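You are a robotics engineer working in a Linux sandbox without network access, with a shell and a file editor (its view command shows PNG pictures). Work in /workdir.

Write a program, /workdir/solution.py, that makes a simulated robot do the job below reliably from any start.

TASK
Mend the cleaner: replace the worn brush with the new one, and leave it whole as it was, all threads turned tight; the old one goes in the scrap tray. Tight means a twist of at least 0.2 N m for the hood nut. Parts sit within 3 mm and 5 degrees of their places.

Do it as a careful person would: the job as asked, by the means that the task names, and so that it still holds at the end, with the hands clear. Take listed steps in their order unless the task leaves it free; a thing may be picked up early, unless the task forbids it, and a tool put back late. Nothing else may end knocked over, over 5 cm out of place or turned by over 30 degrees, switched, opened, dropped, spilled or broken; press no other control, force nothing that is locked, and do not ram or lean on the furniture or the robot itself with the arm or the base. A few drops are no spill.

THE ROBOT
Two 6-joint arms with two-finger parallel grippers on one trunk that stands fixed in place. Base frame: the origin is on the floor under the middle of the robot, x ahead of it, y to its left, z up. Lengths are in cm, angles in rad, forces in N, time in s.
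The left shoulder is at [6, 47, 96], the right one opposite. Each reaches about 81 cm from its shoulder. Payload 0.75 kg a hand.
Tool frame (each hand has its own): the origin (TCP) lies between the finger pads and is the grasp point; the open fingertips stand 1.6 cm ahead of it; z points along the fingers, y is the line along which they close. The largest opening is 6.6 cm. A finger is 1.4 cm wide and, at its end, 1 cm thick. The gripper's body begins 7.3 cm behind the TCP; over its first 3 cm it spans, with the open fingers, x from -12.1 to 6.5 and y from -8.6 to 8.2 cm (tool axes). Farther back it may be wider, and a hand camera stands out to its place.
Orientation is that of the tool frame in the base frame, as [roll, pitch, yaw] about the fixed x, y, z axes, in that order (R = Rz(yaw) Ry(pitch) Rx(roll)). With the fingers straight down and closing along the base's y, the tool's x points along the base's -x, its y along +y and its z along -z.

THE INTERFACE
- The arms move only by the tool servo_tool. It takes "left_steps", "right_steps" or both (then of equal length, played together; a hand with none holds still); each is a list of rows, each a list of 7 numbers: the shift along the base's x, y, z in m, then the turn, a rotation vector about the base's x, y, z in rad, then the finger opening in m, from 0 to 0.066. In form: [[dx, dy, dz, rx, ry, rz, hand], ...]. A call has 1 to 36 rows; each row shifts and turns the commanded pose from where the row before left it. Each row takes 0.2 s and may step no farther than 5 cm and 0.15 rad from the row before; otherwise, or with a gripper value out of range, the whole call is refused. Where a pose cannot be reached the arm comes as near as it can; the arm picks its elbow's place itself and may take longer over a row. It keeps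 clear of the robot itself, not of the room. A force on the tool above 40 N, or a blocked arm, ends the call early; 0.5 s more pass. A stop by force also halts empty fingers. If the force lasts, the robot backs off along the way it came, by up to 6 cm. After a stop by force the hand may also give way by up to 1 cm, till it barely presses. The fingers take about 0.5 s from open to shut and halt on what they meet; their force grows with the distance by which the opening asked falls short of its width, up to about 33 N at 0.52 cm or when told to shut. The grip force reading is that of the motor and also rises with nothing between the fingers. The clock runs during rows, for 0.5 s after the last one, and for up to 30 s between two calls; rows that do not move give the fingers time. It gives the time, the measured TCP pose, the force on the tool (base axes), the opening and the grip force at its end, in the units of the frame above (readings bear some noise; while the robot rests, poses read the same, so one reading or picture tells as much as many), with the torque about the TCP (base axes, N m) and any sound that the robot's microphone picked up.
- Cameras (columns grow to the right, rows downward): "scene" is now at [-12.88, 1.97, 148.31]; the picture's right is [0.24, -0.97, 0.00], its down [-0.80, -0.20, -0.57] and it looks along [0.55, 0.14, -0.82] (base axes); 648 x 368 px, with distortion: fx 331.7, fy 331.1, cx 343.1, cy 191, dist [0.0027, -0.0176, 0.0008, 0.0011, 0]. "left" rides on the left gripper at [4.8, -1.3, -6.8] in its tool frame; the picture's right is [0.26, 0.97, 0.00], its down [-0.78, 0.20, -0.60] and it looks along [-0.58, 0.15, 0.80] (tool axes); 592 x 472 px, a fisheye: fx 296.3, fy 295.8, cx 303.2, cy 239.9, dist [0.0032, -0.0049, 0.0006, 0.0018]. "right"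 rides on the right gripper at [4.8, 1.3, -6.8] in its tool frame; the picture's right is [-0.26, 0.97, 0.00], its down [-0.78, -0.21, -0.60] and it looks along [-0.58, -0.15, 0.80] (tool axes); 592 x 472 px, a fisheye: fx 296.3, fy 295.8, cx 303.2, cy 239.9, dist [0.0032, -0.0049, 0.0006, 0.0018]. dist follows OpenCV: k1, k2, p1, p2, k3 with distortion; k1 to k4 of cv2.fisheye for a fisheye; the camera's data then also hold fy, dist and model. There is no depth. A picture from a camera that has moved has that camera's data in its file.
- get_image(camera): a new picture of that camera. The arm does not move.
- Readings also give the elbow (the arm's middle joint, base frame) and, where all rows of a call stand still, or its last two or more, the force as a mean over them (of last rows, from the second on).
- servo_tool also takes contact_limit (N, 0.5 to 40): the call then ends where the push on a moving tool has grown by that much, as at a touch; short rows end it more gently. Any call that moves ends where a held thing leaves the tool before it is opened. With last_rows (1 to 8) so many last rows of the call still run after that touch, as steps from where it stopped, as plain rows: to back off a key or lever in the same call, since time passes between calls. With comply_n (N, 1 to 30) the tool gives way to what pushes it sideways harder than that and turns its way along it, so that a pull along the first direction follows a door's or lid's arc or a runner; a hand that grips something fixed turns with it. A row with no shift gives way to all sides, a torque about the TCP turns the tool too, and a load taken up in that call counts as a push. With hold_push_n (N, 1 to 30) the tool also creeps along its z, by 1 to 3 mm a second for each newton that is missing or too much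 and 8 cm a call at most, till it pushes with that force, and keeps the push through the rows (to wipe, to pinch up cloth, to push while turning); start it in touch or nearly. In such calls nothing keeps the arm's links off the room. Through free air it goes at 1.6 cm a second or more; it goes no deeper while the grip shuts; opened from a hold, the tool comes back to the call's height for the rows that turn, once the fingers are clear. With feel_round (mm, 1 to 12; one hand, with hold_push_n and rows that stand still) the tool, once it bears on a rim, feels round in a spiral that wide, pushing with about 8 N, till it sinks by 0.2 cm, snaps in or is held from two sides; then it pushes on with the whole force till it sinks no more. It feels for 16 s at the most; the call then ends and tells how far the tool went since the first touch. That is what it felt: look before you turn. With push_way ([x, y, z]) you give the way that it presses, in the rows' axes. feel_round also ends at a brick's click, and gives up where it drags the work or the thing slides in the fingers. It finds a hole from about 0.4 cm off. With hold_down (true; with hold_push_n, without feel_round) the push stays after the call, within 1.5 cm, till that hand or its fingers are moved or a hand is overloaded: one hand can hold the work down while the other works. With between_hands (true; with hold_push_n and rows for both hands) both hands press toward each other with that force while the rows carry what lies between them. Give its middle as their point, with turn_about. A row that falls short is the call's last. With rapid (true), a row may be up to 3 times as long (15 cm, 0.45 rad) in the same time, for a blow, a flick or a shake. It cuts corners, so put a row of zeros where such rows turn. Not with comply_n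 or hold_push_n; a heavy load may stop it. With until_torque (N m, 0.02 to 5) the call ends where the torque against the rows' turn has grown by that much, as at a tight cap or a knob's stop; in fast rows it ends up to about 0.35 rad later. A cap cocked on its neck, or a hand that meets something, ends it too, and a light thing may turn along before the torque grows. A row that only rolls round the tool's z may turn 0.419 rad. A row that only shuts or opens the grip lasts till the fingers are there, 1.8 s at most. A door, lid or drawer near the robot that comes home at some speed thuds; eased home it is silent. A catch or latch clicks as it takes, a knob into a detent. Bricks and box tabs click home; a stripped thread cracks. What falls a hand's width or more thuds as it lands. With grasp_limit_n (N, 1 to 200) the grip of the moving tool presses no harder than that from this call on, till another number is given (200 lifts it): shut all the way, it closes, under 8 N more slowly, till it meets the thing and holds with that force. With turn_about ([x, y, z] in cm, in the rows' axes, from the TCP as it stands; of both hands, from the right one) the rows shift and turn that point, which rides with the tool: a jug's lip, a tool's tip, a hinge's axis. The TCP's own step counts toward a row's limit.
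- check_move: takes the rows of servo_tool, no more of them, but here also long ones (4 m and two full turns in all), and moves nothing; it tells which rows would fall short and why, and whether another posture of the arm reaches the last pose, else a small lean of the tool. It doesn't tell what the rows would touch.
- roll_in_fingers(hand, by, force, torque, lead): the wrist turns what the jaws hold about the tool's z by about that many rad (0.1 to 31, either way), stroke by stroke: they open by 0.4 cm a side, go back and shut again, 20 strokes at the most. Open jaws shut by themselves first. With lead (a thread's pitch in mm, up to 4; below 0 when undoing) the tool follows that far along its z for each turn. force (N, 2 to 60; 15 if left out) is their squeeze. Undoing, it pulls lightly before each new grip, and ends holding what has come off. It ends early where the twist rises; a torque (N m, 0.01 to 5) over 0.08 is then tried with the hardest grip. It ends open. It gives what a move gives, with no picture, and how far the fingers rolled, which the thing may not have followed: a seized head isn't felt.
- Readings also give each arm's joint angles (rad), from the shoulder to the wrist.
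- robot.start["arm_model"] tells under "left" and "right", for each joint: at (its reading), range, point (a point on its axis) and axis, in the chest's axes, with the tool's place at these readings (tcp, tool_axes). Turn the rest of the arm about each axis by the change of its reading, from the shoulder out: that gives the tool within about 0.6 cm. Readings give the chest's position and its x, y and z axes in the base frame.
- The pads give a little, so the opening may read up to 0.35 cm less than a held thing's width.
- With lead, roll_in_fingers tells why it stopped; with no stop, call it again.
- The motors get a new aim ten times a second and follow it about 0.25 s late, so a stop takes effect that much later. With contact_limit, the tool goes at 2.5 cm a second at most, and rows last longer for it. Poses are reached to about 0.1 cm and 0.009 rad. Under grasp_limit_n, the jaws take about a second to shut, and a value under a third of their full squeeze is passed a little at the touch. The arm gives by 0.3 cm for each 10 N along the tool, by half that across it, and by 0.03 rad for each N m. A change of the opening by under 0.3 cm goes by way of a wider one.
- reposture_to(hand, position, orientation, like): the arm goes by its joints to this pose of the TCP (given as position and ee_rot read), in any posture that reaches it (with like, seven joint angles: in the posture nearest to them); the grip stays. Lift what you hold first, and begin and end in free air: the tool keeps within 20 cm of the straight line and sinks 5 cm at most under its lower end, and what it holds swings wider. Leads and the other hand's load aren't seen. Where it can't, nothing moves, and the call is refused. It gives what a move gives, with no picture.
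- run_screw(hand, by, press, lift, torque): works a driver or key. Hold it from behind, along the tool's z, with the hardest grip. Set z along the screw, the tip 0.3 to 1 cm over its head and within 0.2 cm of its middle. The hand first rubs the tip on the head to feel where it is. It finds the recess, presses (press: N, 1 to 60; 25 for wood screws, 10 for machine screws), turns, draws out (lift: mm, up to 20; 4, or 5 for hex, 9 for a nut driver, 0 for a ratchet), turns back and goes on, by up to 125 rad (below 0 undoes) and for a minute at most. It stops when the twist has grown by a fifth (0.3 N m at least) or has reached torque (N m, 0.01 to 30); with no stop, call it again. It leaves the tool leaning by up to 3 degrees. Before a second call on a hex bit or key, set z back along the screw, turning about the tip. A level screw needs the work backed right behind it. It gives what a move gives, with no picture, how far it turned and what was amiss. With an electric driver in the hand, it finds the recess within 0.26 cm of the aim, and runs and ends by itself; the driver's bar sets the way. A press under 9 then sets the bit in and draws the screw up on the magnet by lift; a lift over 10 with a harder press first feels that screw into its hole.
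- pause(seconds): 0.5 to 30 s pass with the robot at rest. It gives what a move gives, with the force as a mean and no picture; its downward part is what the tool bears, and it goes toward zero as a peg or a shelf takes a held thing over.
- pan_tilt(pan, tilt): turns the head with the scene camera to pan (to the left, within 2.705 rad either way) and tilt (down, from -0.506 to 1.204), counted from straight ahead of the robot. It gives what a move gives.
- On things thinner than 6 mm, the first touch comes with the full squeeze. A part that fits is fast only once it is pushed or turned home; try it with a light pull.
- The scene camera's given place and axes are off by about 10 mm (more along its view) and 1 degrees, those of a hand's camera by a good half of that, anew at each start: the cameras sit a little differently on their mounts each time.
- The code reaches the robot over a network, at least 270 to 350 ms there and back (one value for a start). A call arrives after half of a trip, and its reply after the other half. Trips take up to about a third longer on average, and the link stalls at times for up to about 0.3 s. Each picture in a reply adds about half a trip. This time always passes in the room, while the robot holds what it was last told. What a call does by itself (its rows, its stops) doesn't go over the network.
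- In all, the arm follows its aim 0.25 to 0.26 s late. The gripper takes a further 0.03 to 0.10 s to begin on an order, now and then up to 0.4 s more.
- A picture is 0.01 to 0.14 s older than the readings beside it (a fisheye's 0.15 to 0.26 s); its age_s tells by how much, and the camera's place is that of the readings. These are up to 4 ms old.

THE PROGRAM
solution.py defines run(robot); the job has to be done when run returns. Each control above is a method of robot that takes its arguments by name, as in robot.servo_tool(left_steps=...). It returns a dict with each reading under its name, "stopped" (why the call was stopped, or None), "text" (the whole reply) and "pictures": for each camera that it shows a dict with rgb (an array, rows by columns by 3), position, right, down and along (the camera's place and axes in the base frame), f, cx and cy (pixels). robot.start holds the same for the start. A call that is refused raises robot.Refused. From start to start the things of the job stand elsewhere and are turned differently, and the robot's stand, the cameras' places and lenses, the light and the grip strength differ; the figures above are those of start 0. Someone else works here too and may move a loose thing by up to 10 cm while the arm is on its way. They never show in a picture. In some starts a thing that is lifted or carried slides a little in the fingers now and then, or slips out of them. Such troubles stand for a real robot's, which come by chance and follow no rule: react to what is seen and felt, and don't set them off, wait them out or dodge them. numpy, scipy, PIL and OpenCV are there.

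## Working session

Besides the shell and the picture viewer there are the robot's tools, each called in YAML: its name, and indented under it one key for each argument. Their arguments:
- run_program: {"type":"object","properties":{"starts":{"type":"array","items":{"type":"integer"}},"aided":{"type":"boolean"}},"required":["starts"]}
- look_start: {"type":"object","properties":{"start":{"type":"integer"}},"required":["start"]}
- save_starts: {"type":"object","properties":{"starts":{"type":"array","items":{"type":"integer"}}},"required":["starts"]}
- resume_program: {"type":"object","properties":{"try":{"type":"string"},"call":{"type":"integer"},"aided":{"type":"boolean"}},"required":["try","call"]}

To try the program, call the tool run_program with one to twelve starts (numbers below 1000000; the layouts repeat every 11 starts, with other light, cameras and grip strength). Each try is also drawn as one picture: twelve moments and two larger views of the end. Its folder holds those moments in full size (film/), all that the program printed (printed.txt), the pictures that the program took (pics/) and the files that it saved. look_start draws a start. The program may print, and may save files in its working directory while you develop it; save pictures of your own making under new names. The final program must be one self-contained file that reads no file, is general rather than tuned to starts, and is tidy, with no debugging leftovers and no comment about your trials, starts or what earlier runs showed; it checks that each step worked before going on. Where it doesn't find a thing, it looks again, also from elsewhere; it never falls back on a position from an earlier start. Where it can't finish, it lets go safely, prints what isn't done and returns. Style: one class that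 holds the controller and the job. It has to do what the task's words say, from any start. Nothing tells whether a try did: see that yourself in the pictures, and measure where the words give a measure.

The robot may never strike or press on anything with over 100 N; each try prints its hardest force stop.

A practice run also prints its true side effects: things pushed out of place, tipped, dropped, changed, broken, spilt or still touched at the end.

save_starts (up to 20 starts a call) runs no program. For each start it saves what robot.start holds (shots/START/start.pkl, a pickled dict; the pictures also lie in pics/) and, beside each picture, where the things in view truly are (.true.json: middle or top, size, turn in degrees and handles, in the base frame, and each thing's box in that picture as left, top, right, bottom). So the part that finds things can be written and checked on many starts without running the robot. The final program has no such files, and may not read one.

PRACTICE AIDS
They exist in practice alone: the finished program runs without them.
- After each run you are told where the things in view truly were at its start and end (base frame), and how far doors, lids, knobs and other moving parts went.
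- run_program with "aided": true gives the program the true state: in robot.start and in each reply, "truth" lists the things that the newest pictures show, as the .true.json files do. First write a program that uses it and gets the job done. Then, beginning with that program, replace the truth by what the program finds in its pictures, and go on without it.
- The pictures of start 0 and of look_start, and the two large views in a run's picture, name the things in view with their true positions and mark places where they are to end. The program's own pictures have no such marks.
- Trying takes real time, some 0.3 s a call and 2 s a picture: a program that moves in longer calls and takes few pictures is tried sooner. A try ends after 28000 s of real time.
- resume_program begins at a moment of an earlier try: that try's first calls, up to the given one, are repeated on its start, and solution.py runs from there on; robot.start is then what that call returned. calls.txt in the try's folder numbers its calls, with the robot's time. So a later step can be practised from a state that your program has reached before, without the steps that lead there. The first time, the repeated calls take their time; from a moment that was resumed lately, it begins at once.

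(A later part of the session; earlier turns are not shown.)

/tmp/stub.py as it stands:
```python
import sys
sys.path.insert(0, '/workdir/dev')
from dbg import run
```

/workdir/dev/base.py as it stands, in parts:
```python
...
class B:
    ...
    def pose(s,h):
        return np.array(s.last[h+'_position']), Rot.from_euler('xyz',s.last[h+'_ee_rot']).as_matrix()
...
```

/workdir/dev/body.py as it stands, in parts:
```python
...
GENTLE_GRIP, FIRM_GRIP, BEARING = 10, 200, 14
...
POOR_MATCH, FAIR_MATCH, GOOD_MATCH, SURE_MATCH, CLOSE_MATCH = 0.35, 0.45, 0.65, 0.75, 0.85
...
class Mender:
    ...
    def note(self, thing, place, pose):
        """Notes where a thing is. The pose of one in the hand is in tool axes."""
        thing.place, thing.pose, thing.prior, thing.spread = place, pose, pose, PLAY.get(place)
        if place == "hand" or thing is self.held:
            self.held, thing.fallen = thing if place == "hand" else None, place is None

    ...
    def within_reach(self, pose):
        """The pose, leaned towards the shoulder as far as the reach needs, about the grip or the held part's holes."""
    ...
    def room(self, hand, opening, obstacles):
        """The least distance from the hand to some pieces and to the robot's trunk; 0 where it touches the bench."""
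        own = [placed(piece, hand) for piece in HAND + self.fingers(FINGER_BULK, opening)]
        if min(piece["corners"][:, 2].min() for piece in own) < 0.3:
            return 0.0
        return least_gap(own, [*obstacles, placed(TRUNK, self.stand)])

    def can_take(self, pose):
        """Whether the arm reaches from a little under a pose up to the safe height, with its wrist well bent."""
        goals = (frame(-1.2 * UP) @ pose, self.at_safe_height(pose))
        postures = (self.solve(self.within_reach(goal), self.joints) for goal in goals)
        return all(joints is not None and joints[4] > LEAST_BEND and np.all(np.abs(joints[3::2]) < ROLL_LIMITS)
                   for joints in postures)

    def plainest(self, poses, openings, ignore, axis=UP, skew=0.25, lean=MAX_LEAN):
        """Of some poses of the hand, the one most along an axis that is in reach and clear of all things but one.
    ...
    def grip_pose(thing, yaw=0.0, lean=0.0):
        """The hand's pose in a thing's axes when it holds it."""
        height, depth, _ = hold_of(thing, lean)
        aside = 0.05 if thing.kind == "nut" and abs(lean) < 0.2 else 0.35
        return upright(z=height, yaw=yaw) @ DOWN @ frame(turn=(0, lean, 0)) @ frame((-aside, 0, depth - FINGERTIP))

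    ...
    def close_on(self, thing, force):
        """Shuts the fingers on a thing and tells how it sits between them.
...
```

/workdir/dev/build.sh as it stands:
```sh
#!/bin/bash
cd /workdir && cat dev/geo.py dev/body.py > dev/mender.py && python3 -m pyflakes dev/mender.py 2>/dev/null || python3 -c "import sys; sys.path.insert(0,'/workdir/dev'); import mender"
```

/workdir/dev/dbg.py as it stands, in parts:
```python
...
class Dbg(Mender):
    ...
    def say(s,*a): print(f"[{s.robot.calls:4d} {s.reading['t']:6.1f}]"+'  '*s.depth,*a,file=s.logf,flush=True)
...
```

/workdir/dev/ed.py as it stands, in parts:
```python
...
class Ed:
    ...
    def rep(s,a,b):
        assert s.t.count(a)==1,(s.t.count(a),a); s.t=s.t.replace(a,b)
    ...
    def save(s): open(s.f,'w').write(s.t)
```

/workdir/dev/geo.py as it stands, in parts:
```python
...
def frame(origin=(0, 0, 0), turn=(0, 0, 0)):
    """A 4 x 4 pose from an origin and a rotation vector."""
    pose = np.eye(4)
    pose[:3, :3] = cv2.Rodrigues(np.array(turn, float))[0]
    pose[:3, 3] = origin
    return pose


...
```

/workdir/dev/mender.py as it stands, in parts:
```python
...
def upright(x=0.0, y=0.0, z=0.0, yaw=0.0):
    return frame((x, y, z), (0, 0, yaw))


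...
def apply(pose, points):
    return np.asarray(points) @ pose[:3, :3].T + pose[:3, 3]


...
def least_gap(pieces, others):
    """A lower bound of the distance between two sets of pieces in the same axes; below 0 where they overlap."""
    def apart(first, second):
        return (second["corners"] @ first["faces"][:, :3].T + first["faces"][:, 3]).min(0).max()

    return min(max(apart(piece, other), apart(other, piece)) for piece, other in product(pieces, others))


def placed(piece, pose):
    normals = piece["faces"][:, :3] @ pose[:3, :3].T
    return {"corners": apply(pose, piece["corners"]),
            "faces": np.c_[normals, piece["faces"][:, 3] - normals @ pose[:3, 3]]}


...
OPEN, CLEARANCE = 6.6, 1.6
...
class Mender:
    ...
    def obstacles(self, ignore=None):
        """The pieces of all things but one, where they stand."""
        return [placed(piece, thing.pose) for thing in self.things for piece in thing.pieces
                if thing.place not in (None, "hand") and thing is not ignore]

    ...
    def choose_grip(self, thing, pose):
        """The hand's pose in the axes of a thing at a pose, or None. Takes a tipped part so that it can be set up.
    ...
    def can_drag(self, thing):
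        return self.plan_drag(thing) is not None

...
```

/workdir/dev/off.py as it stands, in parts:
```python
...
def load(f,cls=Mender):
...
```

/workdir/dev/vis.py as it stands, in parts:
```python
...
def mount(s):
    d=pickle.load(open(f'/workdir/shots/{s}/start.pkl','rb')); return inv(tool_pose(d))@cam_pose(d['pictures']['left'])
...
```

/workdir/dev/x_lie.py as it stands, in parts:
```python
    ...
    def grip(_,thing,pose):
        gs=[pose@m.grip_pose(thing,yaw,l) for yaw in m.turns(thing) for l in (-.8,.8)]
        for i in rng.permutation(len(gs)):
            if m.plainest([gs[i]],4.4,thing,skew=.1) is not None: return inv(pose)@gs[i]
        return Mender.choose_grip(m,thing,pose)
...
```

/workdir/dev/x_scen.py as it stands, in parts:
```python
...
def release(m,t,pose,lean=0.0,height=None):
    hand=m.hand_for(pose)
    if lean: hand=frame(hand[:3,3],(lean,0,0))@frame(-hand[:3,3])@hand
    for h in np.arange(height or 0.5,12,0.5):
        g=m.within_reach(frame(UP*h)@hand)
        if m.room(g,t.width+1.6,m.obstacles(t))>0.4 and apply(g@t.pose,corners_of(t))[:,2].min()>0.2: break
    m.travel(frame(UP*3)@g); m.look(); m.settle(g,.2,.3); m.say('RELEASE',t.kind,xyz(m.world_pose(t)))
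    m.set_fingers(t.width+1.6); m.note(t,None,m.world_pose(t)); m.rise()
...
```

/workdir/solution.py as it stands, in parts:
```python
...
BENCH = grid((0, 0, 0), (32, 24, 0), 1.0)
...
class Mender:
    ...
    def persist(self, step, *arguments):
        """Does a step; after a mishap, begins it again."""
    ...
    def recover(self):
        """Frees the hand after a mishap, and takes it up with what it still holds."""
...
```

```bash
cd /workdir; sed -n 215,300p dev/mender.py
```

```text
def corners_of(thing):
    return np.vstack([piece["corners"] for piece in thing.pieces])


def silhouette(thing, eye, depth):
    """Points of a thing's outline as seen from eye, in its axes, and steps of some depth outward from them."""
    points, _, outward, _, bounding = map(np.concatenate, zip(*(outline(piece, eye) for piece in thing.pieces)))
    for piece in thing.pieces:
        bounding &= ~screened(piece, eye, 2 * (points + depth * outward) - eye, 0)
    return points[bounding], depth * outward[bounding]


def top_of(thing):
    """The point over a thing's middle at the height of its highest corner."""
    middle = apply(thing.pose, thing.pieces[0]["corners"].mean(0))
    return np.r_[middle[:2], apply(thing.pose, corners_of(thing))[:, 2].max()]


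def levelled(thing):
    """The pose that a thing takes on the bench once it no longer leans on anything."""
    return thing.pose if thing.round else upright(*top_of(thing)[:2], 0, yaw_of(thing.pose))


def on_side(thing, pose):
    return thing.kind == "hood" and abs(pose[2, 2]) < 0.7


def grip_axes(thing, pose):
    """The axes, in a thing's own, in which it is gripped: the hood on its side is taken by its top and its foot."""
    middle = frame(thing.pieces[0]["corners"].mean(0))
    return middle @ frame(turn=(-QUARTER * np.sign(pose[2, 1]) * on_side(thing, pose), 0, 0)) @ inv(middle)


def hold_of(thing, lean):
    """The grip's height, the fingertips' reach past it and its width, for a hand that leans on a thing."""
    leans, *columns = zip(*thing.grips)
    return [np.interp(abs(lean), leans, column) for column in columns]


def holes_of(thing):
    """Where its pins go into a part."""
    height = STUD_TOP - thing.entry if thing.kind == "hood" else 0
    return np.array([(x, 0, height) for x in ((0,) if thing.round else (-STUD_X, STUD_X))])


def resting(thing, tilt=(0, 0)):
    """The pose of a thing that is tipped about its x and y and lies on the origin."""
    pose = frame(turn=(*tilt, 0)) @ frame(-thing.pieces[0]["corners"].mean(0))
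    return frame(-UP * apply(pose, corners_of(thing))[:, 2].min()) @ pose


def fanned(thing, attitude, reach):
    """An attitude, turned about the vertical to either side, where that changes the thing's outline."""
    step = 0.25 if thing.round else 0.1
    count = 0 if thing.round and abs(attitude[2, 2]) > 0.9 else round(reach / step)
    return [upright(yaw=index * step) @ attitude for index in range(-count, count + 1)]


def either_way(*tilts):
    return [(0, 0)] + [(sign * x, sign * y) for x, y in tilts for sign in (1, -1)]


def cuboid(xs, ys, zs):
    return solid(list(product(xs, ys, zs)))


def grid(centre, reach, step):
    """Points round a centre, out to reach (x, y, z)."""
    axes = [np.arange(-round(r / step), round(r / step) + 1) * step for r in reach]
    return np.stack(np.meshgrid(*axes), -1).reshape(-1, 3) + centre


def spread(*deviations):
    return np.diag(np.square(deviations))


# The cleaner's axes: origin on the bench under its middle, x along it, y towards the arm, z up. Lengths in cm.
STUD_X, STUD_TOP, SPINDLE_X, SPINDLE_TOP, CLEANER_TOP = 5.6, 12.0, 1.725, 9.8, 12.6
HOOD_WIDTH, HOOD_HEIGHT = 5.2, 6.1
PITCH, THREAD = 0.1, 0.65
PULL = 3.8
# Readings of the wrist's torque (N m), which hold about 0.05 of friction: on the seat, jammed, tight, not to be passed.
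SEATED_TORQUE, JAM_TORQUE, TIGHT_TORQUE, FULL_TORQUE = 0.14, 0.19, 0.27, 0.38

# seat: height of the underside when fitted; entry: that height when the holes meet their pins;
# grips: for some leans of the hand on the part (rad), the grip's height, the fingertips' reach past it, and its width;
```

```bash
cd /workdir; cat dev/t_room4.py; echo ------; cat dev/t_drag.py; echo ------; cat dev/x_scen.py; echo -----; cat dev/off.py | head -60; cat dev/ed.py
```

```text
import os,re,sys; os.environ['OMP_NUM_THREADS']='1'
import time
from off import *
np.set_printoptions(precision=1,suppress=True,linewidth=200)
class M(Mender):
    def pick(s,t): s.did='move '+t.kind
    def park(s,t,w=None): pass
    def drag(s,t): s.did='drag'
    def old(self,thing):
        for way_out in (self.can_grip, self.can_drag):
            if way_out(thing):
                return 'drag' if way_out==self.can_drag else 'grip'
            for other in (*self.nuts, self.bridge, self.guard, self.new_brush, self.hood):
                if other.place == "bench" and other is not thing and self.can_grip(other):
                    other.place = None
                    helps = way_out(thing) and list(islice(self.parking_places(other, thing), 1))
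                    other.place = "bench"
                    if helps: return 'move '+other.kind
        return 'none'
runs=sorted(glob.glob('/workdir/runs/*/log.txt'))[int(sys.argv[1])::2]
for lf in runs:
    L=open(lf).read().split('\n'); d=os.path.dirname(lf); seen=set()
    for i,l in enumerate(L):
        if '> make_room' not in l: continue
        n=int(l[1:5]); kind=l.split('make_room ')[1].strip()
        if kind in seen: continue
        seen.add(kind)
        sp=[x for x in L[:i] if 'spot '+kind in x][-1]
        fs=[f for f in sorted(glob.glob(d+'/ov/*.pkl')) if int(f[-8:-4])<=n]
        if not fs: continue
        try: m,pic=load(fs[-1],M)
        except Exception as e: print(d,'ERR',e); continue
        want=np.array(re.findall(r'-?\d+\.\d*',sp.split('[')[-1])[:2],float)
        c=[t for t in m.things if t.kind==kind and t.place!='cleaner']
        if not c: continue
        t=min(c,key=lambda t:norm(t.pose[:2,3]-want))
        try:
            m.look(picture=pic); m.spot(t,pic)
            if not t.place: print(d[-14:],n,kind,'not seen'); continue
            o=m.old(t)
            if o=='grip': print(d[-14:],n,kind,'grip',flush=True); continue
            try: m.make_room(t)
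            except RuntimeError: m.did='none'
            print(d[-14:],n,kind,xyz(t.pose),'old',o,'| new',m.did,flush=True)
        except Exception as e: print(d,'ERR',repr(e))
------
import os; os.environ['OMP_NUM_THREADS']='1'
import time
from off import *
np.set_printoptions(precision=2,suppress=True,linewidth=200)
def test(m,t,pose=None):
    if pose is not None: m.note(t,'bench',pose)
    t0=time.time(); g=m.choose_grip(t,t.pose)
    if g is not None: print(t.kind,xyz(t.pose),'grip',xyz(m.within_reach(t.pose@g)),'room %.2f'%m.room(m.within_reach(t.pose@g),t.width+1.6,m.obstacles(t))); return
    top=top_of(t); level=t.pose if t.round else upright(*top[:2],0,yaw_of(t.pose))
    try:
        o,touch,press,shift=m.plan_drag(t,level); print(t.kind,xyz(t.pose),'DRAG open %.1f'%o,xyz(m.within_reach(touch)),press,shift,'%.1fs'%(time.time()-t0))
    except RuntimeError as e: print(t.kind,xyz(t.pose),'FAIL','%.1fs'%(time.time()-t0))
m,pic=load('/workdir/runs/029_start132/ov/0302.pkl'); test(m,m.bridge)
m,pic=load('/workdir/runs/029_start132/ov/0316.pkl'); test(m,m.bridge)
for p in [(-17,-9,0,0),(-17,-11,0,.4),(-17,-11,0,-.4),(0,-8,0,0),(0,-6,0,0.1),(18,-5,0,0),(20,-10,0,0),(18,-2,0,.5),(0,5.6,0,0),(-17,1.3,0,0),(12,0,0,1.57),(10,-7,0,.3)]: test(m,m.bridge,upright(*p))
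m,pic=load('/workdir/runs/029_start110/ov/0303.pkl'); test(m,m.bridge)
m,pic=load('/workdir/runs/029_start110/ov/0344.pkl')
for p in [(0,6.85,0,0),(3,6.85,0,0),(5.6,6.85,0,0),(-3.8,7.26,0,.09),(0,7.5,0,0),(0,-7,0,0),(0,-9,0,0),(-8,14,0,0),(-6,11,0,.3)]: test(m,m.hood,upright(*p))
------
from dbg import *
def release(m,t,pose,lean=0.0,height=None):
    hand=m.hand_for(pose)
    if lean: hand=frame(hand[:3,3],(lean,0,0))@frame(-hand[:3,3])@hand
    for h in np.arange(height or 0.5,12,0.5):
        g=m.within_reach(frame(UP*h)@hand)
        if m.room(g,t.width+1.6,m.obstacles(t))>0.4 and apply(g@t.pose,corners_of(t))[:,2].min()>0.2: break
    m.travel(frame(UP*3)@g); m.look(); m.settle(g,.2,.3); m.say('RELEASE',t.kind,xyz(m.world_pose(t)))
    m.set_fingers(t.width+1.6); m.note(t,None,m.world_pose(t)); m.rise()
def awkward(m,t,rng):
    obs=m.obstacles(t); edge=BENCH[m.free,1].max()
    for _ in range(150):
        a=rng.uniform(0,2*np.pi); d=rng.uniform(4,12)
        p=upright(t.pose[0,3]+d*np.cos(a),t.pose[1,3]+d*np.sin(a),0,yaw_of(t.pose)+rng.uniform(-.2,.2))
        own=placed(t.pieces[0],p); c=own['corners']
        if least_gap([own],obs)<0.4 or c[:,1].max()>edge-2 or c[:,0].max()>27 or c[:,0].min()<-25 or m.foreign[KDTree(BENCH).query(c)[1]].any(): continue
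        g=m.choose_grip(t,p)
        if g is None or (t is m.hood and g[2,3]>6): return p
def go(m):
    steps=m.steps()
    for s in steps[:7]: m.persist(*s[1:])
    rng=np.random.default_rng(int(abs(m.mount[0,3]*1e6)))
    order=list(rng.permutation(['bridge','guard','hood','nut','brush']))
    for name in order:
        t={'nut':m.nuts[0],'brush':m.new_brush}.get(name) or getattr(m,name)
        m.say('== scenario',name)
        try:
            if t.round:
                p=t.pose.copy(); m.persist(m.pick,t)
                p=m.choose_turn(islice(m.parking_places(t),0,200,5))
                release(m,t,p,lean=-0.9 if name=='brush' else -1.0,height=2.0)
            else:
                p=awkward(m,t,rng)
                if p is None: m.say('SCEN none',name); continue
                m.persist(m.pick,t); release(m,t,p)
            n=m.robot.calls; m.persist(m.bring,t,m.park); m.say('SCEN ok',name,m.robot.calls-n); print('scen ok',name,m.robot.calls-n)
        except (RuntimeError,m.robot.Refused) as e:
            m.say('SCEN FAIL',name,e); print('scen FAIL',name,e); m.persist(m.recover)
    m.persist(m.withdraw)
-----
import sys,pickle,glob; sys.path.insert(0,'/workdir/dev')
from mender import *
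from dbg import overlay,xyz
def load(f,cls=Mender):
    d=pickle.load(open(f,'rb')); m=cls.__new__(cls); pic=d.pop('pic'); pic['rgb']=cv2.imdecode(d.pop('png'),1); pic['tone']=np.sqrt(pic['rgb'].astype(np.float32)/255+.01)
    th=[SimpleNamespace(**{**t,**PARTS[t['kind']]}) for t in d['things']]; held=[t for t,h in zip(th,d['held']) if h]
    m.__dict__.update(d); m.things=th; m.held=held[0] if held else None
    m.base,m.hood,m.guard,m.bridge=th[:4]; m.nuts=th[4:6]; m.brushes=th[6:8]; m.new_brush,m.tray=th[8:10]
    for t in th:
        if not hasattr(t,'prior'): t.prior=t.pose
        if not hasattr(t,'fallen'): t.fallen=False
    m.worn_brush=next((t for t in th if t.kind=='worn brush'),None)
    pic.setdefault('cast',np.zeros(3,np.float32))
    if not hasattr(m,'casts'): m.casts={'left':pic['cast'],'scene':pic['cast']}
    if not hasattr(m,'foreign'): m.foreign=np.zeros(len(BENCH),bool)
    return m,pic
import re
class Ed:
    def __init__(s,f='/workdir/dev/body.py'): s.f=f; s.t=open(f).read()
    def rep(s,a,b):
        assert s.t.count(a)==1,(s.t.count(a),a); s.t=s.t.replace(a,b)
    def meth(s,name,new):
        m=re.search(r'(    @staticmethod\n|    @property\n)?    def %s\(.*?(?=\n    (?:def |@|# ----)|\n\n\ndef |\Z)'%name,s.t,re.S); assert m,name
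        s.t=s.t[:m.start()]+(new.strip('\n')+'\n' if new else '')+s.t[m.end()+(0 if new else 1):]
    def save(s): open(s.f,'w').write(s.t)
```

```bash
cd /workdir/dev; python - <<'E'
from ed import Ed
e=Ed()
e.rep('''        The hood is taken however askew if it hangs on its studs; close to something, higher up and tipped away from it.
''','''        A plate whose middle is barred is taken near an end. The hood is taken however askew if it hangs on its studs;
        close to something, higher up and tipped away from it.
''')
e.rep('''            hand = self.plainest(grips, openings, thing, pose[:3, 2])
''','''            for shift in np.outer([0] if thing.round else PLATE_HOLDS, pose[:3, 0]):
                hand = self.plainest([frame(shift) @ grip for grip in grips], openings, thing, pose[:3, 2])
                if hand is not None:
                    break
''')
e.rep('''        self.note(thing, "hand", self.close_on(thing, GENTLE_GRIP))
''','''        self.note(thing, "hand", self.close_on(thing, FIRM_GRIP if abs(grip[0, 3]) > OFF_CENTRE else GENTLE_GRIP))
''')
e.rep('''        """Parks the held part and takes it anew if the hand leans on it by more than an angle, or it looks amiss."""
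        thing = self.held
        if -thing.pose[2, 2] < np.cos(lean) or thing.match < FAIR_MATCH:
''','''        """Parks the held part and takes it anew if it is held at more than a lean or by an end, or looks amiss."""
        thing = self.held
        if -thing.pose[2, 2] < np.cos(lean) or abs(inv(thing.pose)[0, 3]) > OFF_CENTRE or thing.match < FAIR_MATCH:
''')
e.save()
E
grep -n "OPEN, CLEARANCE = " geo.py body.py
```

```text
body.py:158:OPEN, CLEARANCE = 6.6, 1.6
```

```bash
cd /workdir/dev; python - <<'E'
from ed import Ed
e=Ed()
e.rep('''OPEN, CLEARANCE = 6.6, 1.6
''','''OPEN, CLEARANCE = 6.6, 1.6
PLATE_HOLDS, OFF_CENTRE = (0, 4, -4, 5.5, -5.5), 2.5
''')
e.save()
E
cd ..; bash dev/build.sh; awk 'length>120' dev/mender.py
cat > dev/t_end.py <<'E'
import os,sys; os.environ['OMP_NUM_THREADS']='1'
import time
from off import *
import mender
np.set_printoptions(precision=2,suppress=True,linewidth=200)
f=sorted(glob.glob(sys.argv[1]+'/ov/*.pkl'))[-1]
m,pic=load(f)
print(f,'shoulder',apply(m.stand,m.pivots[1]))
for t in (m.hood,m.bridge,*m.brushes): m.note(t,'cleaner',t.home)
for i,t in enumerate(m.nuts): m.note(t,None,t.home)
m.held=None
t=m.guard
def test(p):
    m.note(t,'bench',p); out=[]
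    for holds in ((0,),(0,4,-4,5.5,-5.5)):
        mender.PLATE_HOLDS=holds
        g=m.choose_grip(t,p)
        out.append('grip%.0f'%g[0,3] if g is not None else 'drag' if m.can_drag(t) else 'none')
        if out[0].startswith('grip'): return out*2
    return out
print('337',test(upright(-11.0,-3.96,0,np.radians(103+135))))
rng=np.random.default_rng(0); from collections import Counter; c=Counter(); t0=time.time()
while time.time()-t0<50:
    p=upright(rng.uniform(-16,16),rng.uniform(-11,10),0,rng.normal(0,.7))
    if least_gap([placed(t.pieces[0],p)],m.obstacles(t))<0: continue
    o=test(p); c[(o[0][:4],o[1][:4])]+=1
print(c)
E
ls -d runs/063*; cd dev; (python t_end.py /workdir/runs/063_start326 & python t_end.py /workdir/runs/063_start329; wait)
```

```text
runs/063_start3
runs/063_start313
runs/063_start316
runs/063_start318
runs/063_start324
runs/063_start326
runs/063_start329
runs/063_start331
runs/063_start335
runs/063_start6
/workdir/runs/063_start329/ov/0293.pkl shoulder [-12.76  57.39  21.74]
337 ['none', 'none']
Counter({('none', 'none'): 6, ('grip', 'grip'): 2, ('drag', 'grip'): 2, ('none', 'grip'): 1})
/workdir/runs/063_start326/ov/0148.pkl shoulder [-12.41  57.37  22.37]
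337 ['none', 'none']
Counter({('none', 'none'): 4, ('grip', 'grip'): 2, ('drag', 'grip'): 2, ('none', 'grip'): 1})
```

```bash
cd /workdir/dev; sed -i "s/upright(-11.0,-3.96,0,np.radians(103+135))/upright(11.0,-3.96,0,np.radians(58))/" t_end.py; cat >> t_end.py <<'E'
E
sed -i 's/while time.time()-t0<50/while time.time()-t0<0/' t_end.py; cat >> t_end.py <<'E'
p=upright(11.0,-3.96,0,np.radians(58)); m.note(t,'bench',p); obs=m.obstacles(t)
for s in (0,4,5.5):
  for yaw in (0,np.pi):
    row=[]
    for lean in np.arange(-8,9,2)/10:
        g=frame(s*p[:3,0])@p@m.grip_pose(t,yaw,lean); r=m.within_reach(g)
        row.append('%.2f/%.1f/%d'%(np.arccos(np.clip(r[:3,2]@g[:3,2],-1,1)),m.room(r,4.8,obs),m.can_take(g)))
    print(s,'%.1f'%yaw,row)
E
python t_end.py /workdir/runs/063_start329
```

```text
/workdir/runs/063_start329/ov/0293.pkl shoulder [-12.76  57.39  21.74]
337 ['none', 'grip4']
Counter()
0 0.0 ['0.82/0.0/0', '0.70/0.0/0', '0.57/0.0/0', '0.44/0.0/0', '0.32/0.0/0', '0.20/0.0/0', '0.10/0.0/0', '0.02/0.0/0', '0.00/0.0/0']
0 3.1 ['0.00/-0.7/0', '0.03/-1.6/0', '0.12/0.0/0', '0.22/0.0/0', '0.34/0.0/0', '0.46/0.0/0', '0.59/0.0/0', '0.72/0.0/0', '0.84/0.0/0']
4 0.0 ['0.69/0.0/0', '0.56/0.0/0', '0.44/0.0/0', '0.32/0.0/0', '0.20/0.0/0', '0.10/0.0/0', '0.01/-0.3/0', '0.00/0.4/0', '0.00/0.0/0']
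4 3.1 ['0.00/0.4/1', '0.00/0.4/1', '0.02/-0.4/0', '0.12/-1.5/0', '0.22/0.0/0', '0.34/0.0/0', '0.46/0.0/0', '0.58/0.0/0', '0.70/0.0/0']
5.5 0.0 ['0.63/0.0/0', '0.51/0.0/0', '0.39/0.0/0', '0.28/0.0/0', '0.16/0.0/0', '0.06/0.1/0', '0.00/0.6/0', '0.00/1.3/1', '0.00/0.0/1']
5.5 3.1 ['0.00/1.5/1', '0.00/1.3/1', '0.00/0.3/0', '0.08/-0.5/0', '0.18/0.0/0', '0.30/0.0/0', '0.41/0.0/0', '0.53/0.0/0', '0.65/0.0/0']
```

```bash
cd /workdir/dev; python - <<'E'
from ed import Ed
e=Ed(); e.rep("(0, 4, -4, 5.5, -5.5), 2.5","(0, 5, -5), 2.5"); e.save()
E
cd ..; bash dev/build.sh
cat > dev/x_end.py <<'E'
from dbg import *
from x_scen import release
def awkward(m,t,rng):
    obs=m.obstacles(t); edge=BENCH[m.free,1].max()
    for _ in range(400):
        p=upright(rng.uniform(-16,16),rng.uniform(-9,9),0,rng.normal(0,.6))
        own=placed(t.pieces[0],p); c=own['corners']
        gap=least_gap([own],obs)
        if not 0.5<gap<2.5 or c[:,1].max()>edge-2 or m.foreign[KDTree(BENCH).query(c)[1]].any(): continue
        g=m.choose_grip(t,p)
        if g is not None and abs(g[0,3])>OFF_CENTRE: return p
def go(m):
    steps=m.steps()
    rng=np.random.default_rng(int(abs(m.mount[0,3]*1e6+m.robot.start['left_position'][0]*1e4)))
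    both=rng.random()<.5
    for s in steps[:5 if both else 3]: m.persist(*s[1:])
    t=m.bridge if both else m.guard
    for k in range(2):
        try:
            m.persist(m.pick,t)
            p=awkward(m,t,rng)
            if p is None: print('scen none'); m.persist(m.bring,t,m.fit_on); break
            try: release(m,t,p)
            except RuntimeError as e: print('release failed',e); m.recover()
            n=m.robot.calls; m.persist(m.bring,t,m.fit_on); m.say('SCEN ok',t.kind,m.robot.calls-n); print('scen ok',t.kind,m.robot.calls-n)
        except (RuntimeError,m.robot.Refused) as e:
            m.say('SCEN FAIL',t.kind,e); print('scen FAIL',t.kind,e); m.persist(m.recover); break
    m.persist(m.withdraw)
E
echo '{"truth":1,"exp":"x_end"}' > dev/cfg.json; cp /tmp/stub.py solution.py; sed -n 1,200p dev/dbg.py | grep -n "exp\|def \|class " ; cd dev; python -c "import x_end"
```

```text
8:class Proxy:
9:    def __init__(s,r): s._r=r; s.calls=0; s.start=r.start; s.Refused=r.Refused; s.truth={}; s.on=None
10:    def __getattr__(s,n):
12:        def g(*a,**k):
17:def xyz(p,inv_ok=False): return np.r_[p[:3,3],np.degrees(np.arctan2(p[1,0],p[0,0]) if abs(p[2,2])>.5 else np.arctan2(p[1,2],p[0,2])),np.degrees(np.arccos(min(1,abs(p[2,2]))) if p[2,2]>-.9 or not inv_ok else np.arccos(p[2,2].clip(-1,1)))]
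18:def overlay(m,pic,name):
28:class Dbg(Mender):
30:    def __init__(s,robot):
38:    def say(s,*a): print(f"[{s.robot.calls:4d} {s.reading['t']:6.1f}]"+'  '*s.depth,*a,file=s.logf,flush=True)
39:    def on_call(s,n,k,out):
52:    def state(s): return {k:v for k,v in s.__dict__.items() if k not in('robot','logf','lastpic','depth')}
53:    def ckpt(s):
55:    def take_picture(s,camera='left'):
63:    def look(s,*a,**k):
67:    def spot(s,thing,pic,*a,**k):
69:    def try_at(s,thing,place,pose,pic):
73:    def fit_cleaner(s,pic,*a,**k):
77:    def search(s,*a,**k):
79:    def follow(s,path,free=True):
83:    def roll(s,angle,*a,**k):
85:    def set_fingers(s,o,*k):
87:    def comes_off(s,nut,grip):
91:    def note(s,thing,place,pose):
101:    def rise(s):
111:    def send(s,commands,**k):
126:    def steps(s):
127:        def wrap(i,f):
128:            def g(*a):
134:    def withdraw(s):
136:def traced(name):
137:    def g(s,*a,**k):
148:def run(robot):
150:    def shout(x): m.say('MISHAP' if x.startswith('Try') else 'SAYS',x); print(x[:150])
153:        if CFG.get('exp'):
154:            import importlib; importlib.import_module(CFG['exp']).go(m)
```

run_program:
  starts: [337,340,338,339,336,343,344,346]
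  aided: true

```text
start 337: the program ran to its end; ended at 888 s after 315 calls; force stops 1, the hardest at 40 N; side effects: none; picture: runs/066_start337/film.png
truly, at the start (base frame, cm): new brush middle [50.5, 28.9, 76.3], turned 52.0 degrees; brush hood middle [55.5, 15.2, 81.3], turned -135.0 degrees; splash guard middle [55.5, 15.2, 84.8], turned -135.0 degrees; hood nut middle [59.5, 19.2, 85.9], turned -135.0 degrees; hood nut middle [51.5, 11.3, 85.9], turned -135.0 degrees; scrap top [42.2, 9.4, 74.6], turned -134.0 degrees; scrap tray middle [42.2, 9.5, 75.5], turned -134.0 degrees
truly, at the end (base frame, cm): new brush middle [50.5, 28.9, 76.3], turned 52.0 degrees; bearing bridge middle [55.6, 15.2, 83.7], turned -135.0 degrees; brush hood middle [55.6, 15.2, 81.3], turned -135.0 degrees; splash guard middle [67.2, 17.9, 75.6], turned 122.0 degrees; hood nut middle [30.7, 8.5, 74.7], turned -36.0 degrees; hood nut middle [34.8, 14.0, 74.7], turned -77.0 degrees; worn brush middle [54.3, 14.0, 80.7], turned -135.0 degrees; scrap top [42.2, 9.4, 74.6], turned -134.0 degrees
Trying again: the fingers missed the guard.
scen ok guard 47
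release failed the guard left the fingers
Trying again: the hand has no room at the guard.
Trying again: the hand has no room at the guard.
Trying again: the hand has no room at the guard.
Trying again: the hand has no room at the guard.
scen FAIL guard the hand has no room at the guard
calls 315 t 887.9 real 1022 cpu 392

start 340: the program ran to its end; ended at 798 s after 340 calls; force stops 0; side effects: none; picture: runs/066_start340/film.png
truly, at the start (base frame, cm): new brush middle [56.3, 38.2, 76.3], turned 62.0 degrees; brush hood middle [55.5, 15.2, 81.3], turned -135.0 degrees; splash guard middle [55.5, 15.2, 84.8], turned -135.0 degrees; hood nut middle [59.5, 19.2, 85.9], turned -135.0 degrees; hood nut middle [51.5, 11.2, 85.9], turned -135.0 degrees; scrap top [44.3, 6.0, 74.6], turned -162.0 degrees; scrap tray middle [44.3, 6.0, 75.5], turned -162.0 degrees
truly, at the end (base frame, cm): fitted brush middle [56.7, 16.4, 80.7], turned -135.0 degrees; new brush middle [56.3, 38.2, 76.3], turned 62.0 degrees; bearing bridge middle [55.5, 15.2, 83.7], turned -135.0 degrees; brush hood middle [55.6, 15.1, 81.3], turned -135.0 degrees; splash guard middle [55.5, 15.1, 84.8], turned -135.0 degrees; hood nut middle [63.5, 42.7, 74.7], turned -28.0 degrees; hood nut middle [63.5, 28.8, 74.7], turned -87.0 degrees; scrap top [44.3, 6.0, 74.6], turned -162.0 degrees
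Trying again: the guard has moved.
scen ok guard 71
scen ok guard 42
calls 340 t 798.1 real 731 cpu 95

start 338: the program ran to its end; ended at 578 s after 252 calls; force stops 0; side effects: none; picture: runs/066_start338/film.png
truly, at the start (base frame, cm): new brush middle [38.0, 9.6, 76.3], turned -131.0 degrees; brush hood middle [52.0, 11.7, 81.3], turned -135.0 degrees; splash guard middle [52.0, 11.7, 84.8], turned -135.0 degrees; hood nut middle [55.9, 15.6, 85.9], turned -135.0 degrees; hood nut middle [48.0, 7.7, 85.9], turned -135.0 degrees; scrap top [52.9, -0.5, 74.4], turned 110.0 degrees; scrap tray middle [52.9, -0.5, 75.2], turned 110.0 degrees
truly, at the end (base frame, cm): fitted brush middle [53.2, 12.9, 80.7], turned -135.0 degrees; new brush middle [38.0, 9.6, 76.3], turned -131.0 degrees; bearing bridge middle [52.0, 11.6, 83.7], turned -135.0 degrees; brush hood middle [45.2, 19.9, 77.0], turned -135.0 degrees; splash guard middle [58.9, 30.6, 74.4], turned -135.0 degrees; hood nut middle [61.5, 24.9, 74.7], turned -71.0 degrees; hood nut middle [33.6, 5.8, 74.7], turned -73.0 degrees; worn brush middle [50.8, 10.5, 80.7], turned -135.0 degrees; scrap top [52.9, -0.5, 74.4], turned 110.0 degrees
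scen none
calls 252 t 577.6 real 514 cpu 58

start 339: the program ran to its end; ended at 1263 s after 479 calls; force stops 0; side effects: none; picture: runs/066_start339/film.png
truly, at the start (base frame, cm): new brush middle [59.3, 38.0, 76.3], turned -85.0 degrees; brush hood middle [52.0, 18.7, 81.3], turned -135.0 degrees; splash guard middle [52.0, 18.7, 84.8], turned -135.0 degrees; hood nut middle [55.9, 22.7, 85.9], turned -135.0 degrees; hood nut middle [48.0, 14.8, 85.9], turned -135.0 degrees; scrap top [34.3, 11.0, 74.4], turned -135.0 degrees; scrap tray middle [34.3, 11.0, 75.2], turned -135.0 degrees
truly, at the end (base frame, cm): fitted brush middle [53.2, 20.0, 80.7], turned -135.0 degrees; new brush middle [59.3, 38.0, 76.3], turned -85.0 degrees; bearing bridge middle [52.1, 18.7, 83.7], turned -135.0 degrees; brush hood middle [44.9, 25.7, 77.0], turned -134.0 degrees; splash guard middle [53.4, 41.4, 74.4], turned -135.0 degrees; hood nut middle [33.6, 21.6, 74.7], turned -90.0 degrees; hood nut middle [53.4, 32.9, 74.7], turned -75.0 degrees; worn brush middle [50.8, 17.5, 80.7], turned -135.0 degrees; scrap top [34.3, 11.0, 74.4], turned -135.0 degrees
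scen ok bridge 42
release failed the bridge left the fingers
Trying again: the hand didn't get to its place.
Trying again: the hand didn't get to its place.
Trying again: the bridge left the fingers.
scen ok bridge 177
calls 479 t 1263.2 real 1072 cpu 229

start 336: the program ran to its end; ended at 863 s after 350 calls; force stops 0; side effects: none; picture: runs/066_start336/film.png
truly, at the start (base frame, cm): new brush middle [53.6, 38.5, 76.3], turned 60.0 degrees; brush hood middle [48.4, 22.3, 81.3], turned -135.0 degrees; splash guard middle [48.4, 22.3, 84.8], turned -135.0 degrees; hood nut middle [52.4, 26.2, 85.9], turned -135.0 degrees; hood nut middle [44.5, 18.3, 85.9], turned -135.0 degrees; scrap top [30.8, 14.5, 74.4], turned -135.0 degrees; scrap tray middle [30.8, 14.5, 75.2], turned -135.0 degrees; leaflet middle [64.3, 4.1, 87.3], turned -125.0 degrees
truly, at the end (base frame, cm): fitted brush middle [49.7, 23.5, 80.7], turned -135.0 degrees; new brush middle [53.6, 38.5, 76.3], turned 60.0 degrees; bearing bridge middle [48.5, 22.3, 83.7], turned -135.0 degrees; brush hood middle [41.4, 29.5, 77.0], turned -135.0 degrees; splash guard middle [52.0, 45.4, 74.4], turned -135.0 degrees; hood nut middle [59.8, 36.3, 74.7], turned -89.0 degrees; worn brush middle [47.2, 21.1, 80.7], turned -135.0 degrees; scrap top [30.8, 14.5, 74.4], turned -135.0 degrees
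scen ok bridge 43
scen ok bridge 55
calls 350 t 863.0 real 784 cpu 109

start 343: the program ran to its end; ended at 584 s after 256 calls; force stops 0; side effects: none; picture: runs/066_start343/film.png
truly, at the start (base frame, cm): new brush middle [65.5, 11.0, 76.3], turned -133.0 degrees; brush hood middle [52.0, 11.7, 81.3], turned -135.0 degrees; splash guard middle [52.0, 11.7, 84.8], turned -135.0 degrees; hood nut middle [55.9, 15.6, 85.9], turned -135.0 degrees; hood nut middle [48.0, 7.7, 85.9], turned -135.0 degrees; scrap top [42.9, -0.5, 74.6], turned 5.0 degrees; scrap tray middle [42.9, -0.6, 75.5], turned 5.0 degrees
truly, at the end (base frame, cm): fitted brush middle [53.2, 12.9, 80.7], turned -135.0 degrees; new brush middle [65.5, 11.0, 76.3], turned -133.0 degrees; bearing bridge middle [52.0, 11.6, 83.7], turned -135.0 degrees; brush hood middle [45.0, 18.6, 77.0], turned -135.0 degrees; splash guard middle [33.9, 6.1, 74.4], turned -135.0 degrees; hood nut middle [59.6, 25.1, 74.7], turned -70.0 degrees; hood nut middle [49.8, 29.2, 74.7], turned -68.0 degrees; worn brush middle [50.8, 10.5, 80.7], turned -135.0 degrees; scrap top [42.9, -0.5, 74.6], turned 5.0 degrees; scrap tray middle [42.9, -0.6, 75.5], turned 5.0 degrees
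scen none
calls 256 t 584.1 real 497 cpu 53

start 344: the program ran to its end; ended at 757 s after 314 calls; force stops 0; side effects: none; picture: runs/066_start344/film.png
truly, at the start (base frame, cm): new brush middle [48.3, 27.8, 76.3], turned -99.0 degrees; brush hood middle [52.0, 18.7, 81.3], turned -135.0 degrees; splash guard middle [52.0, 18.7, 84.8], turned -135.0 degrees; hood nut middle [55.9, 22.7, 85.9], turned -135.0 degrees; hood nut middle [48.0, 14.8, 85.9], turned -135.0 degrees; scrap top [41.5, 9.4, 74.8], turned 154.0 degrees; scrap tray middle [41.5, 9.3, 75.6], turned 154.0 degrees; leaflet middle [71.0, -2.0, 87.3], turned -118.0 degrees
truly, at the end (base frame, cm): fitted brush middle [53.2, 20.0, 80.7], turned -135.0 degrees; new brush middle [48.3, 27.8, 76.3], turned -99.0 degrees; bearing bridge middle [52.0, 18.7, 83.7], turned -135.0 degrees; brush hood middle [39.3, 21.7, 77.0], turned -135.0 degrees; splash guard middle [54.2, 37.7, 74.4], turned -135.0 degrees; hood nut middle [31.8, 13.5, 74.7], turned -89.0 degrees; hood nut middle [43.5, 32.9, 74.7], turned -73.0 degrees; worn brush middle [50.8, 17.5, 80.7], turned -135.0 degrees; scrap top [41.5, 9.4, 74.8], turned 154.0 degrees
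scen ok bridge 35
scen ok bridge 25
calls 314 t 756.7 real 677 cpu 85

start 346: the program ran to its end; ended at 770 s after 325 calls; force stops 0; side effects: none; picture: runs/066_start346/film.png
truly, at the start (base frame, cm): new brush middle [54.9, 27.6, 76.3], turned 62.0 degrees; brush hood middle [52.0, 11.7, 81.3], turned -135.0 degrees; splash guard middle [52.0, 11.7, 84.8], turned -135.0 degrees; hood nut middle [55.9, 15.6, 85.9], turned -135.0 degrees; hood nut middle [48.0, 7.7, 85.9], turned -135.0 degrees; scrap top [34.3, 3.9, 74.4], turned -135.0 degrees; scrap tray middle [34.3, 3.9, 75.2], turned -135.0 degrees
truly, at the end (base frame, cm): new brush middle [54.9, 27.6, 76.3], turned 62.0 degrees; bearing bridge middle [52.0, 11.7, 83.7], turned -135.0 degrees; brush hood middle [51.9, 11.7, 81.3], turned -135.0 degrees; splash guard middle [52.1, 11.7, 84.8], turned -135.0 degrees; hood nut middle [63.9, 36.4, 74.7], turned 58.0 degrees; hood nut middle [60.6, 32.7, 74.7], turned -72.0 degrees; scrap top [34.3, 3.9, 74.4], turned -135.0 degrees; scrap tray middle [34.3, 3.9, 75.2], turned -135.0 degrees
scen ok guard 64
scen ok guard 44
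calls 325 t 770.0 real 668 cpu 81
```

```bash
cd /workdir; cp dev/single_v11.py solution.py; for s in 337 340 339 336 344 346; do echo "=== $s"; awk '/RELEASE|left the fingers/{f=1} f' runs/066_start$s/log.txt | grep -E "RELEASE|MISHAP|SCEN|> (pick|park|drag|make_room|fit_on|renew)|note .* hand|STOP|stopped" | cut -c1-170 | head -48; done
```

```text
=== 337
[ 222  536.3] RELEASE guard [  7.41   8.47   3.98 -21.9    0.02]
[ 224  541.5] > pick guard
[ 236  570.5] > fit_on guard
[ 236  570.5]   > park guard
[ 245  590.8]   > pick guard
[ 271  645.9] SCEN ok guard 47
[ 271  645.9] > pick guard
[ 282  667.4] !! servo_tool stopped in row 16 (left hand): the held thing left the tool; the commanded pose is now the measured one []
[ 285  675.0] > pick guard
[ 291  699.6]   > make_room guard
[ 291  699.6] MISHAP Trying again: the hand has no room at the guard.
[ 294  735.1] > pick guard
[ 296  737.4]   > make_room guard
[ 296  737.4] MISHAP Trying again: the hand has no room at the guard.
[ 299  772.7] > pick guard
[ 301  775.0]   > make_room guard
[ 301  775.0] MISHAP Trying again: the hand has no room at the guard.
[ 304  810.4] > pick guard
[ 306  812.6]   > make_room guard
[ 306  812.6] MISHAP Trying again: the hand has no room at the guard.
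[ 309  847.9] > pick guard
[ 311  850.2]   > make_room guard
[ 311  850.2] SCEN FAIL guard the hand has no room at the guard
=== 340
[ 209  506.4] RELEASE guard [ -7.72   8.79   6.43 -18.64   0.23]
[ 211  510.9] > pick guard
[ 222  539.9] > fit_on guard
[ 222  539.9]   > park guard
[ 231  562.7]   > pick guard
[ 236  573.5] MISHAP Trying again: the guard has moved.
[ 239  581.9] > pick guard
[ 249  602.6] > fit_on guard
[ 282  666.3] SCEN ok guard 71
[ 282  666.3] > pick guard
[ 295  699.0] RELEASE guard [ 3.67  8.67 10.39 15.96  0.29]
[ 297  702.9] > pick guard
[ 308  728.1] > fit_on guard
[ 308  728.1]   > park guard
[ 317  747.9]   > pick guard
[ 339  795.7] SCEN ok guard 42
=== 339
[ 245  573.2] RELEASE bridge [ -7.28  -6.96   4.53 -37.18   0.98]
[ 247  577.9] > pick bridge
[ 257  608.0] > fit_on bridge
[ 257  608.0]   > park bridge
[ 266  637.1]   > pick bridge
[ 289  693.1] SCEN ok bridge 42
[ 289  693.1] > pick bridge
[ 298  710.8] !! servo_tool stopped in row 13 (left hand): the held thing left the tool; the commanded pose is now the measured one []
[ 301  720.3] > pick bridge
[ 305  730.1]   > make_room bridge
[ 305  730.1]     > pick nut
[ 319  785.2]     > park nut bridge
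[ 331  815.0]   > make_room bridge
[ 331  815.0]     > drag bridge
[ 348  882.8]   > make_room bridge
[ 348  882.8]     > drag bridge
[ 376  993.1] MISHAP Trying again: the hand didn't get to its place.
[ 379  999.5] > pick bridge
[ 395 1058.5] MISHAP Trying again: the hand didn't get to its place.
[ 398 1064.9] > pick bridge
[ 413 1118.4] > fit_on bridge
[ 413 1118.4]   > park bridge
[ 423 1144.0]   > pick bridge
[ 434 1167.3]     !! servo_tool stopped in row 12 (left hand): the held thing left the tool; the commanded pose is now the measured one []
[ 435 1171.7] MISHAP Trying again: the bridge left the fingers.
[ 438 1176.8] > pick bridge
[ 453 1212.3] > fit_on bridge
[ 478 1260.8] SCEN ok bridge 177
=== 336
[ 235  579.8] RELEASE bridge [ -7.84  -6.82   4.49 -31.54   0.48]
[ 237  584.7] > pick bridge
[ 248  618.7] > fit_on bridge
[ 248  618.7]   > park bridge
[ 257  645.0]   > pick bridge
[ 280  699.7] SCEN ok bridge 43
[ 280  699.7] > pick bridge
[ 292  729.4] RELEASE bridge [ 2.9  -8.63  4.55 16.11  0.25]
[ 294  734.4] > pick bridge
[ 306  767.4] > fit_on bridge
[ 306  767.4]   > park bridge
[ 316  791.7]   > pick bridge
[ 349  861.0] SCEN ok bridge 55
=== 344
[ 237  568.8] RELEASE bridge [-15.62  -8.88   1.96   3.96   4.73]
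[ 239  574.1] > pick bridge
[ 252  615.2] > fit_on bridge
[ 274  656.8] SCEN ok bridge 35
[ 274  656.8] > pick bridge
[ 286  687.3] RELEASE bridge [-15.09  -7.67   1.47  15.98   1.02]
[ 288  692.5] > pick bridge
[ 300  727.8] > fit_on bridge
[ 313  754.2] SCEN ok bridge 25
=== 346
[ 198  482.9] RELEASE guard [-4.98  6.78 10.02 -1.88  0.21]
[ 200  487.0] > pick guard
[ 211  514.5] > fit_on guard
[ 211  514.5]   > park guard
[ 220  537.7]   > pick guard
[ 264  624.4] SCEN ok guard 64
[ 264  624.4] > pick guard
[ 278  657.8] RELEASE guard [ -9.87  -6.54   9.24 -44.62  17.15]
[ 280  662.5] > pick guard
[ 293  695.6] > fit_on guard
[ 293  695.6]   > park guard
[ 303  719.7]   > pick guard
[ 324  767.6] SCEN ok guard 44
```

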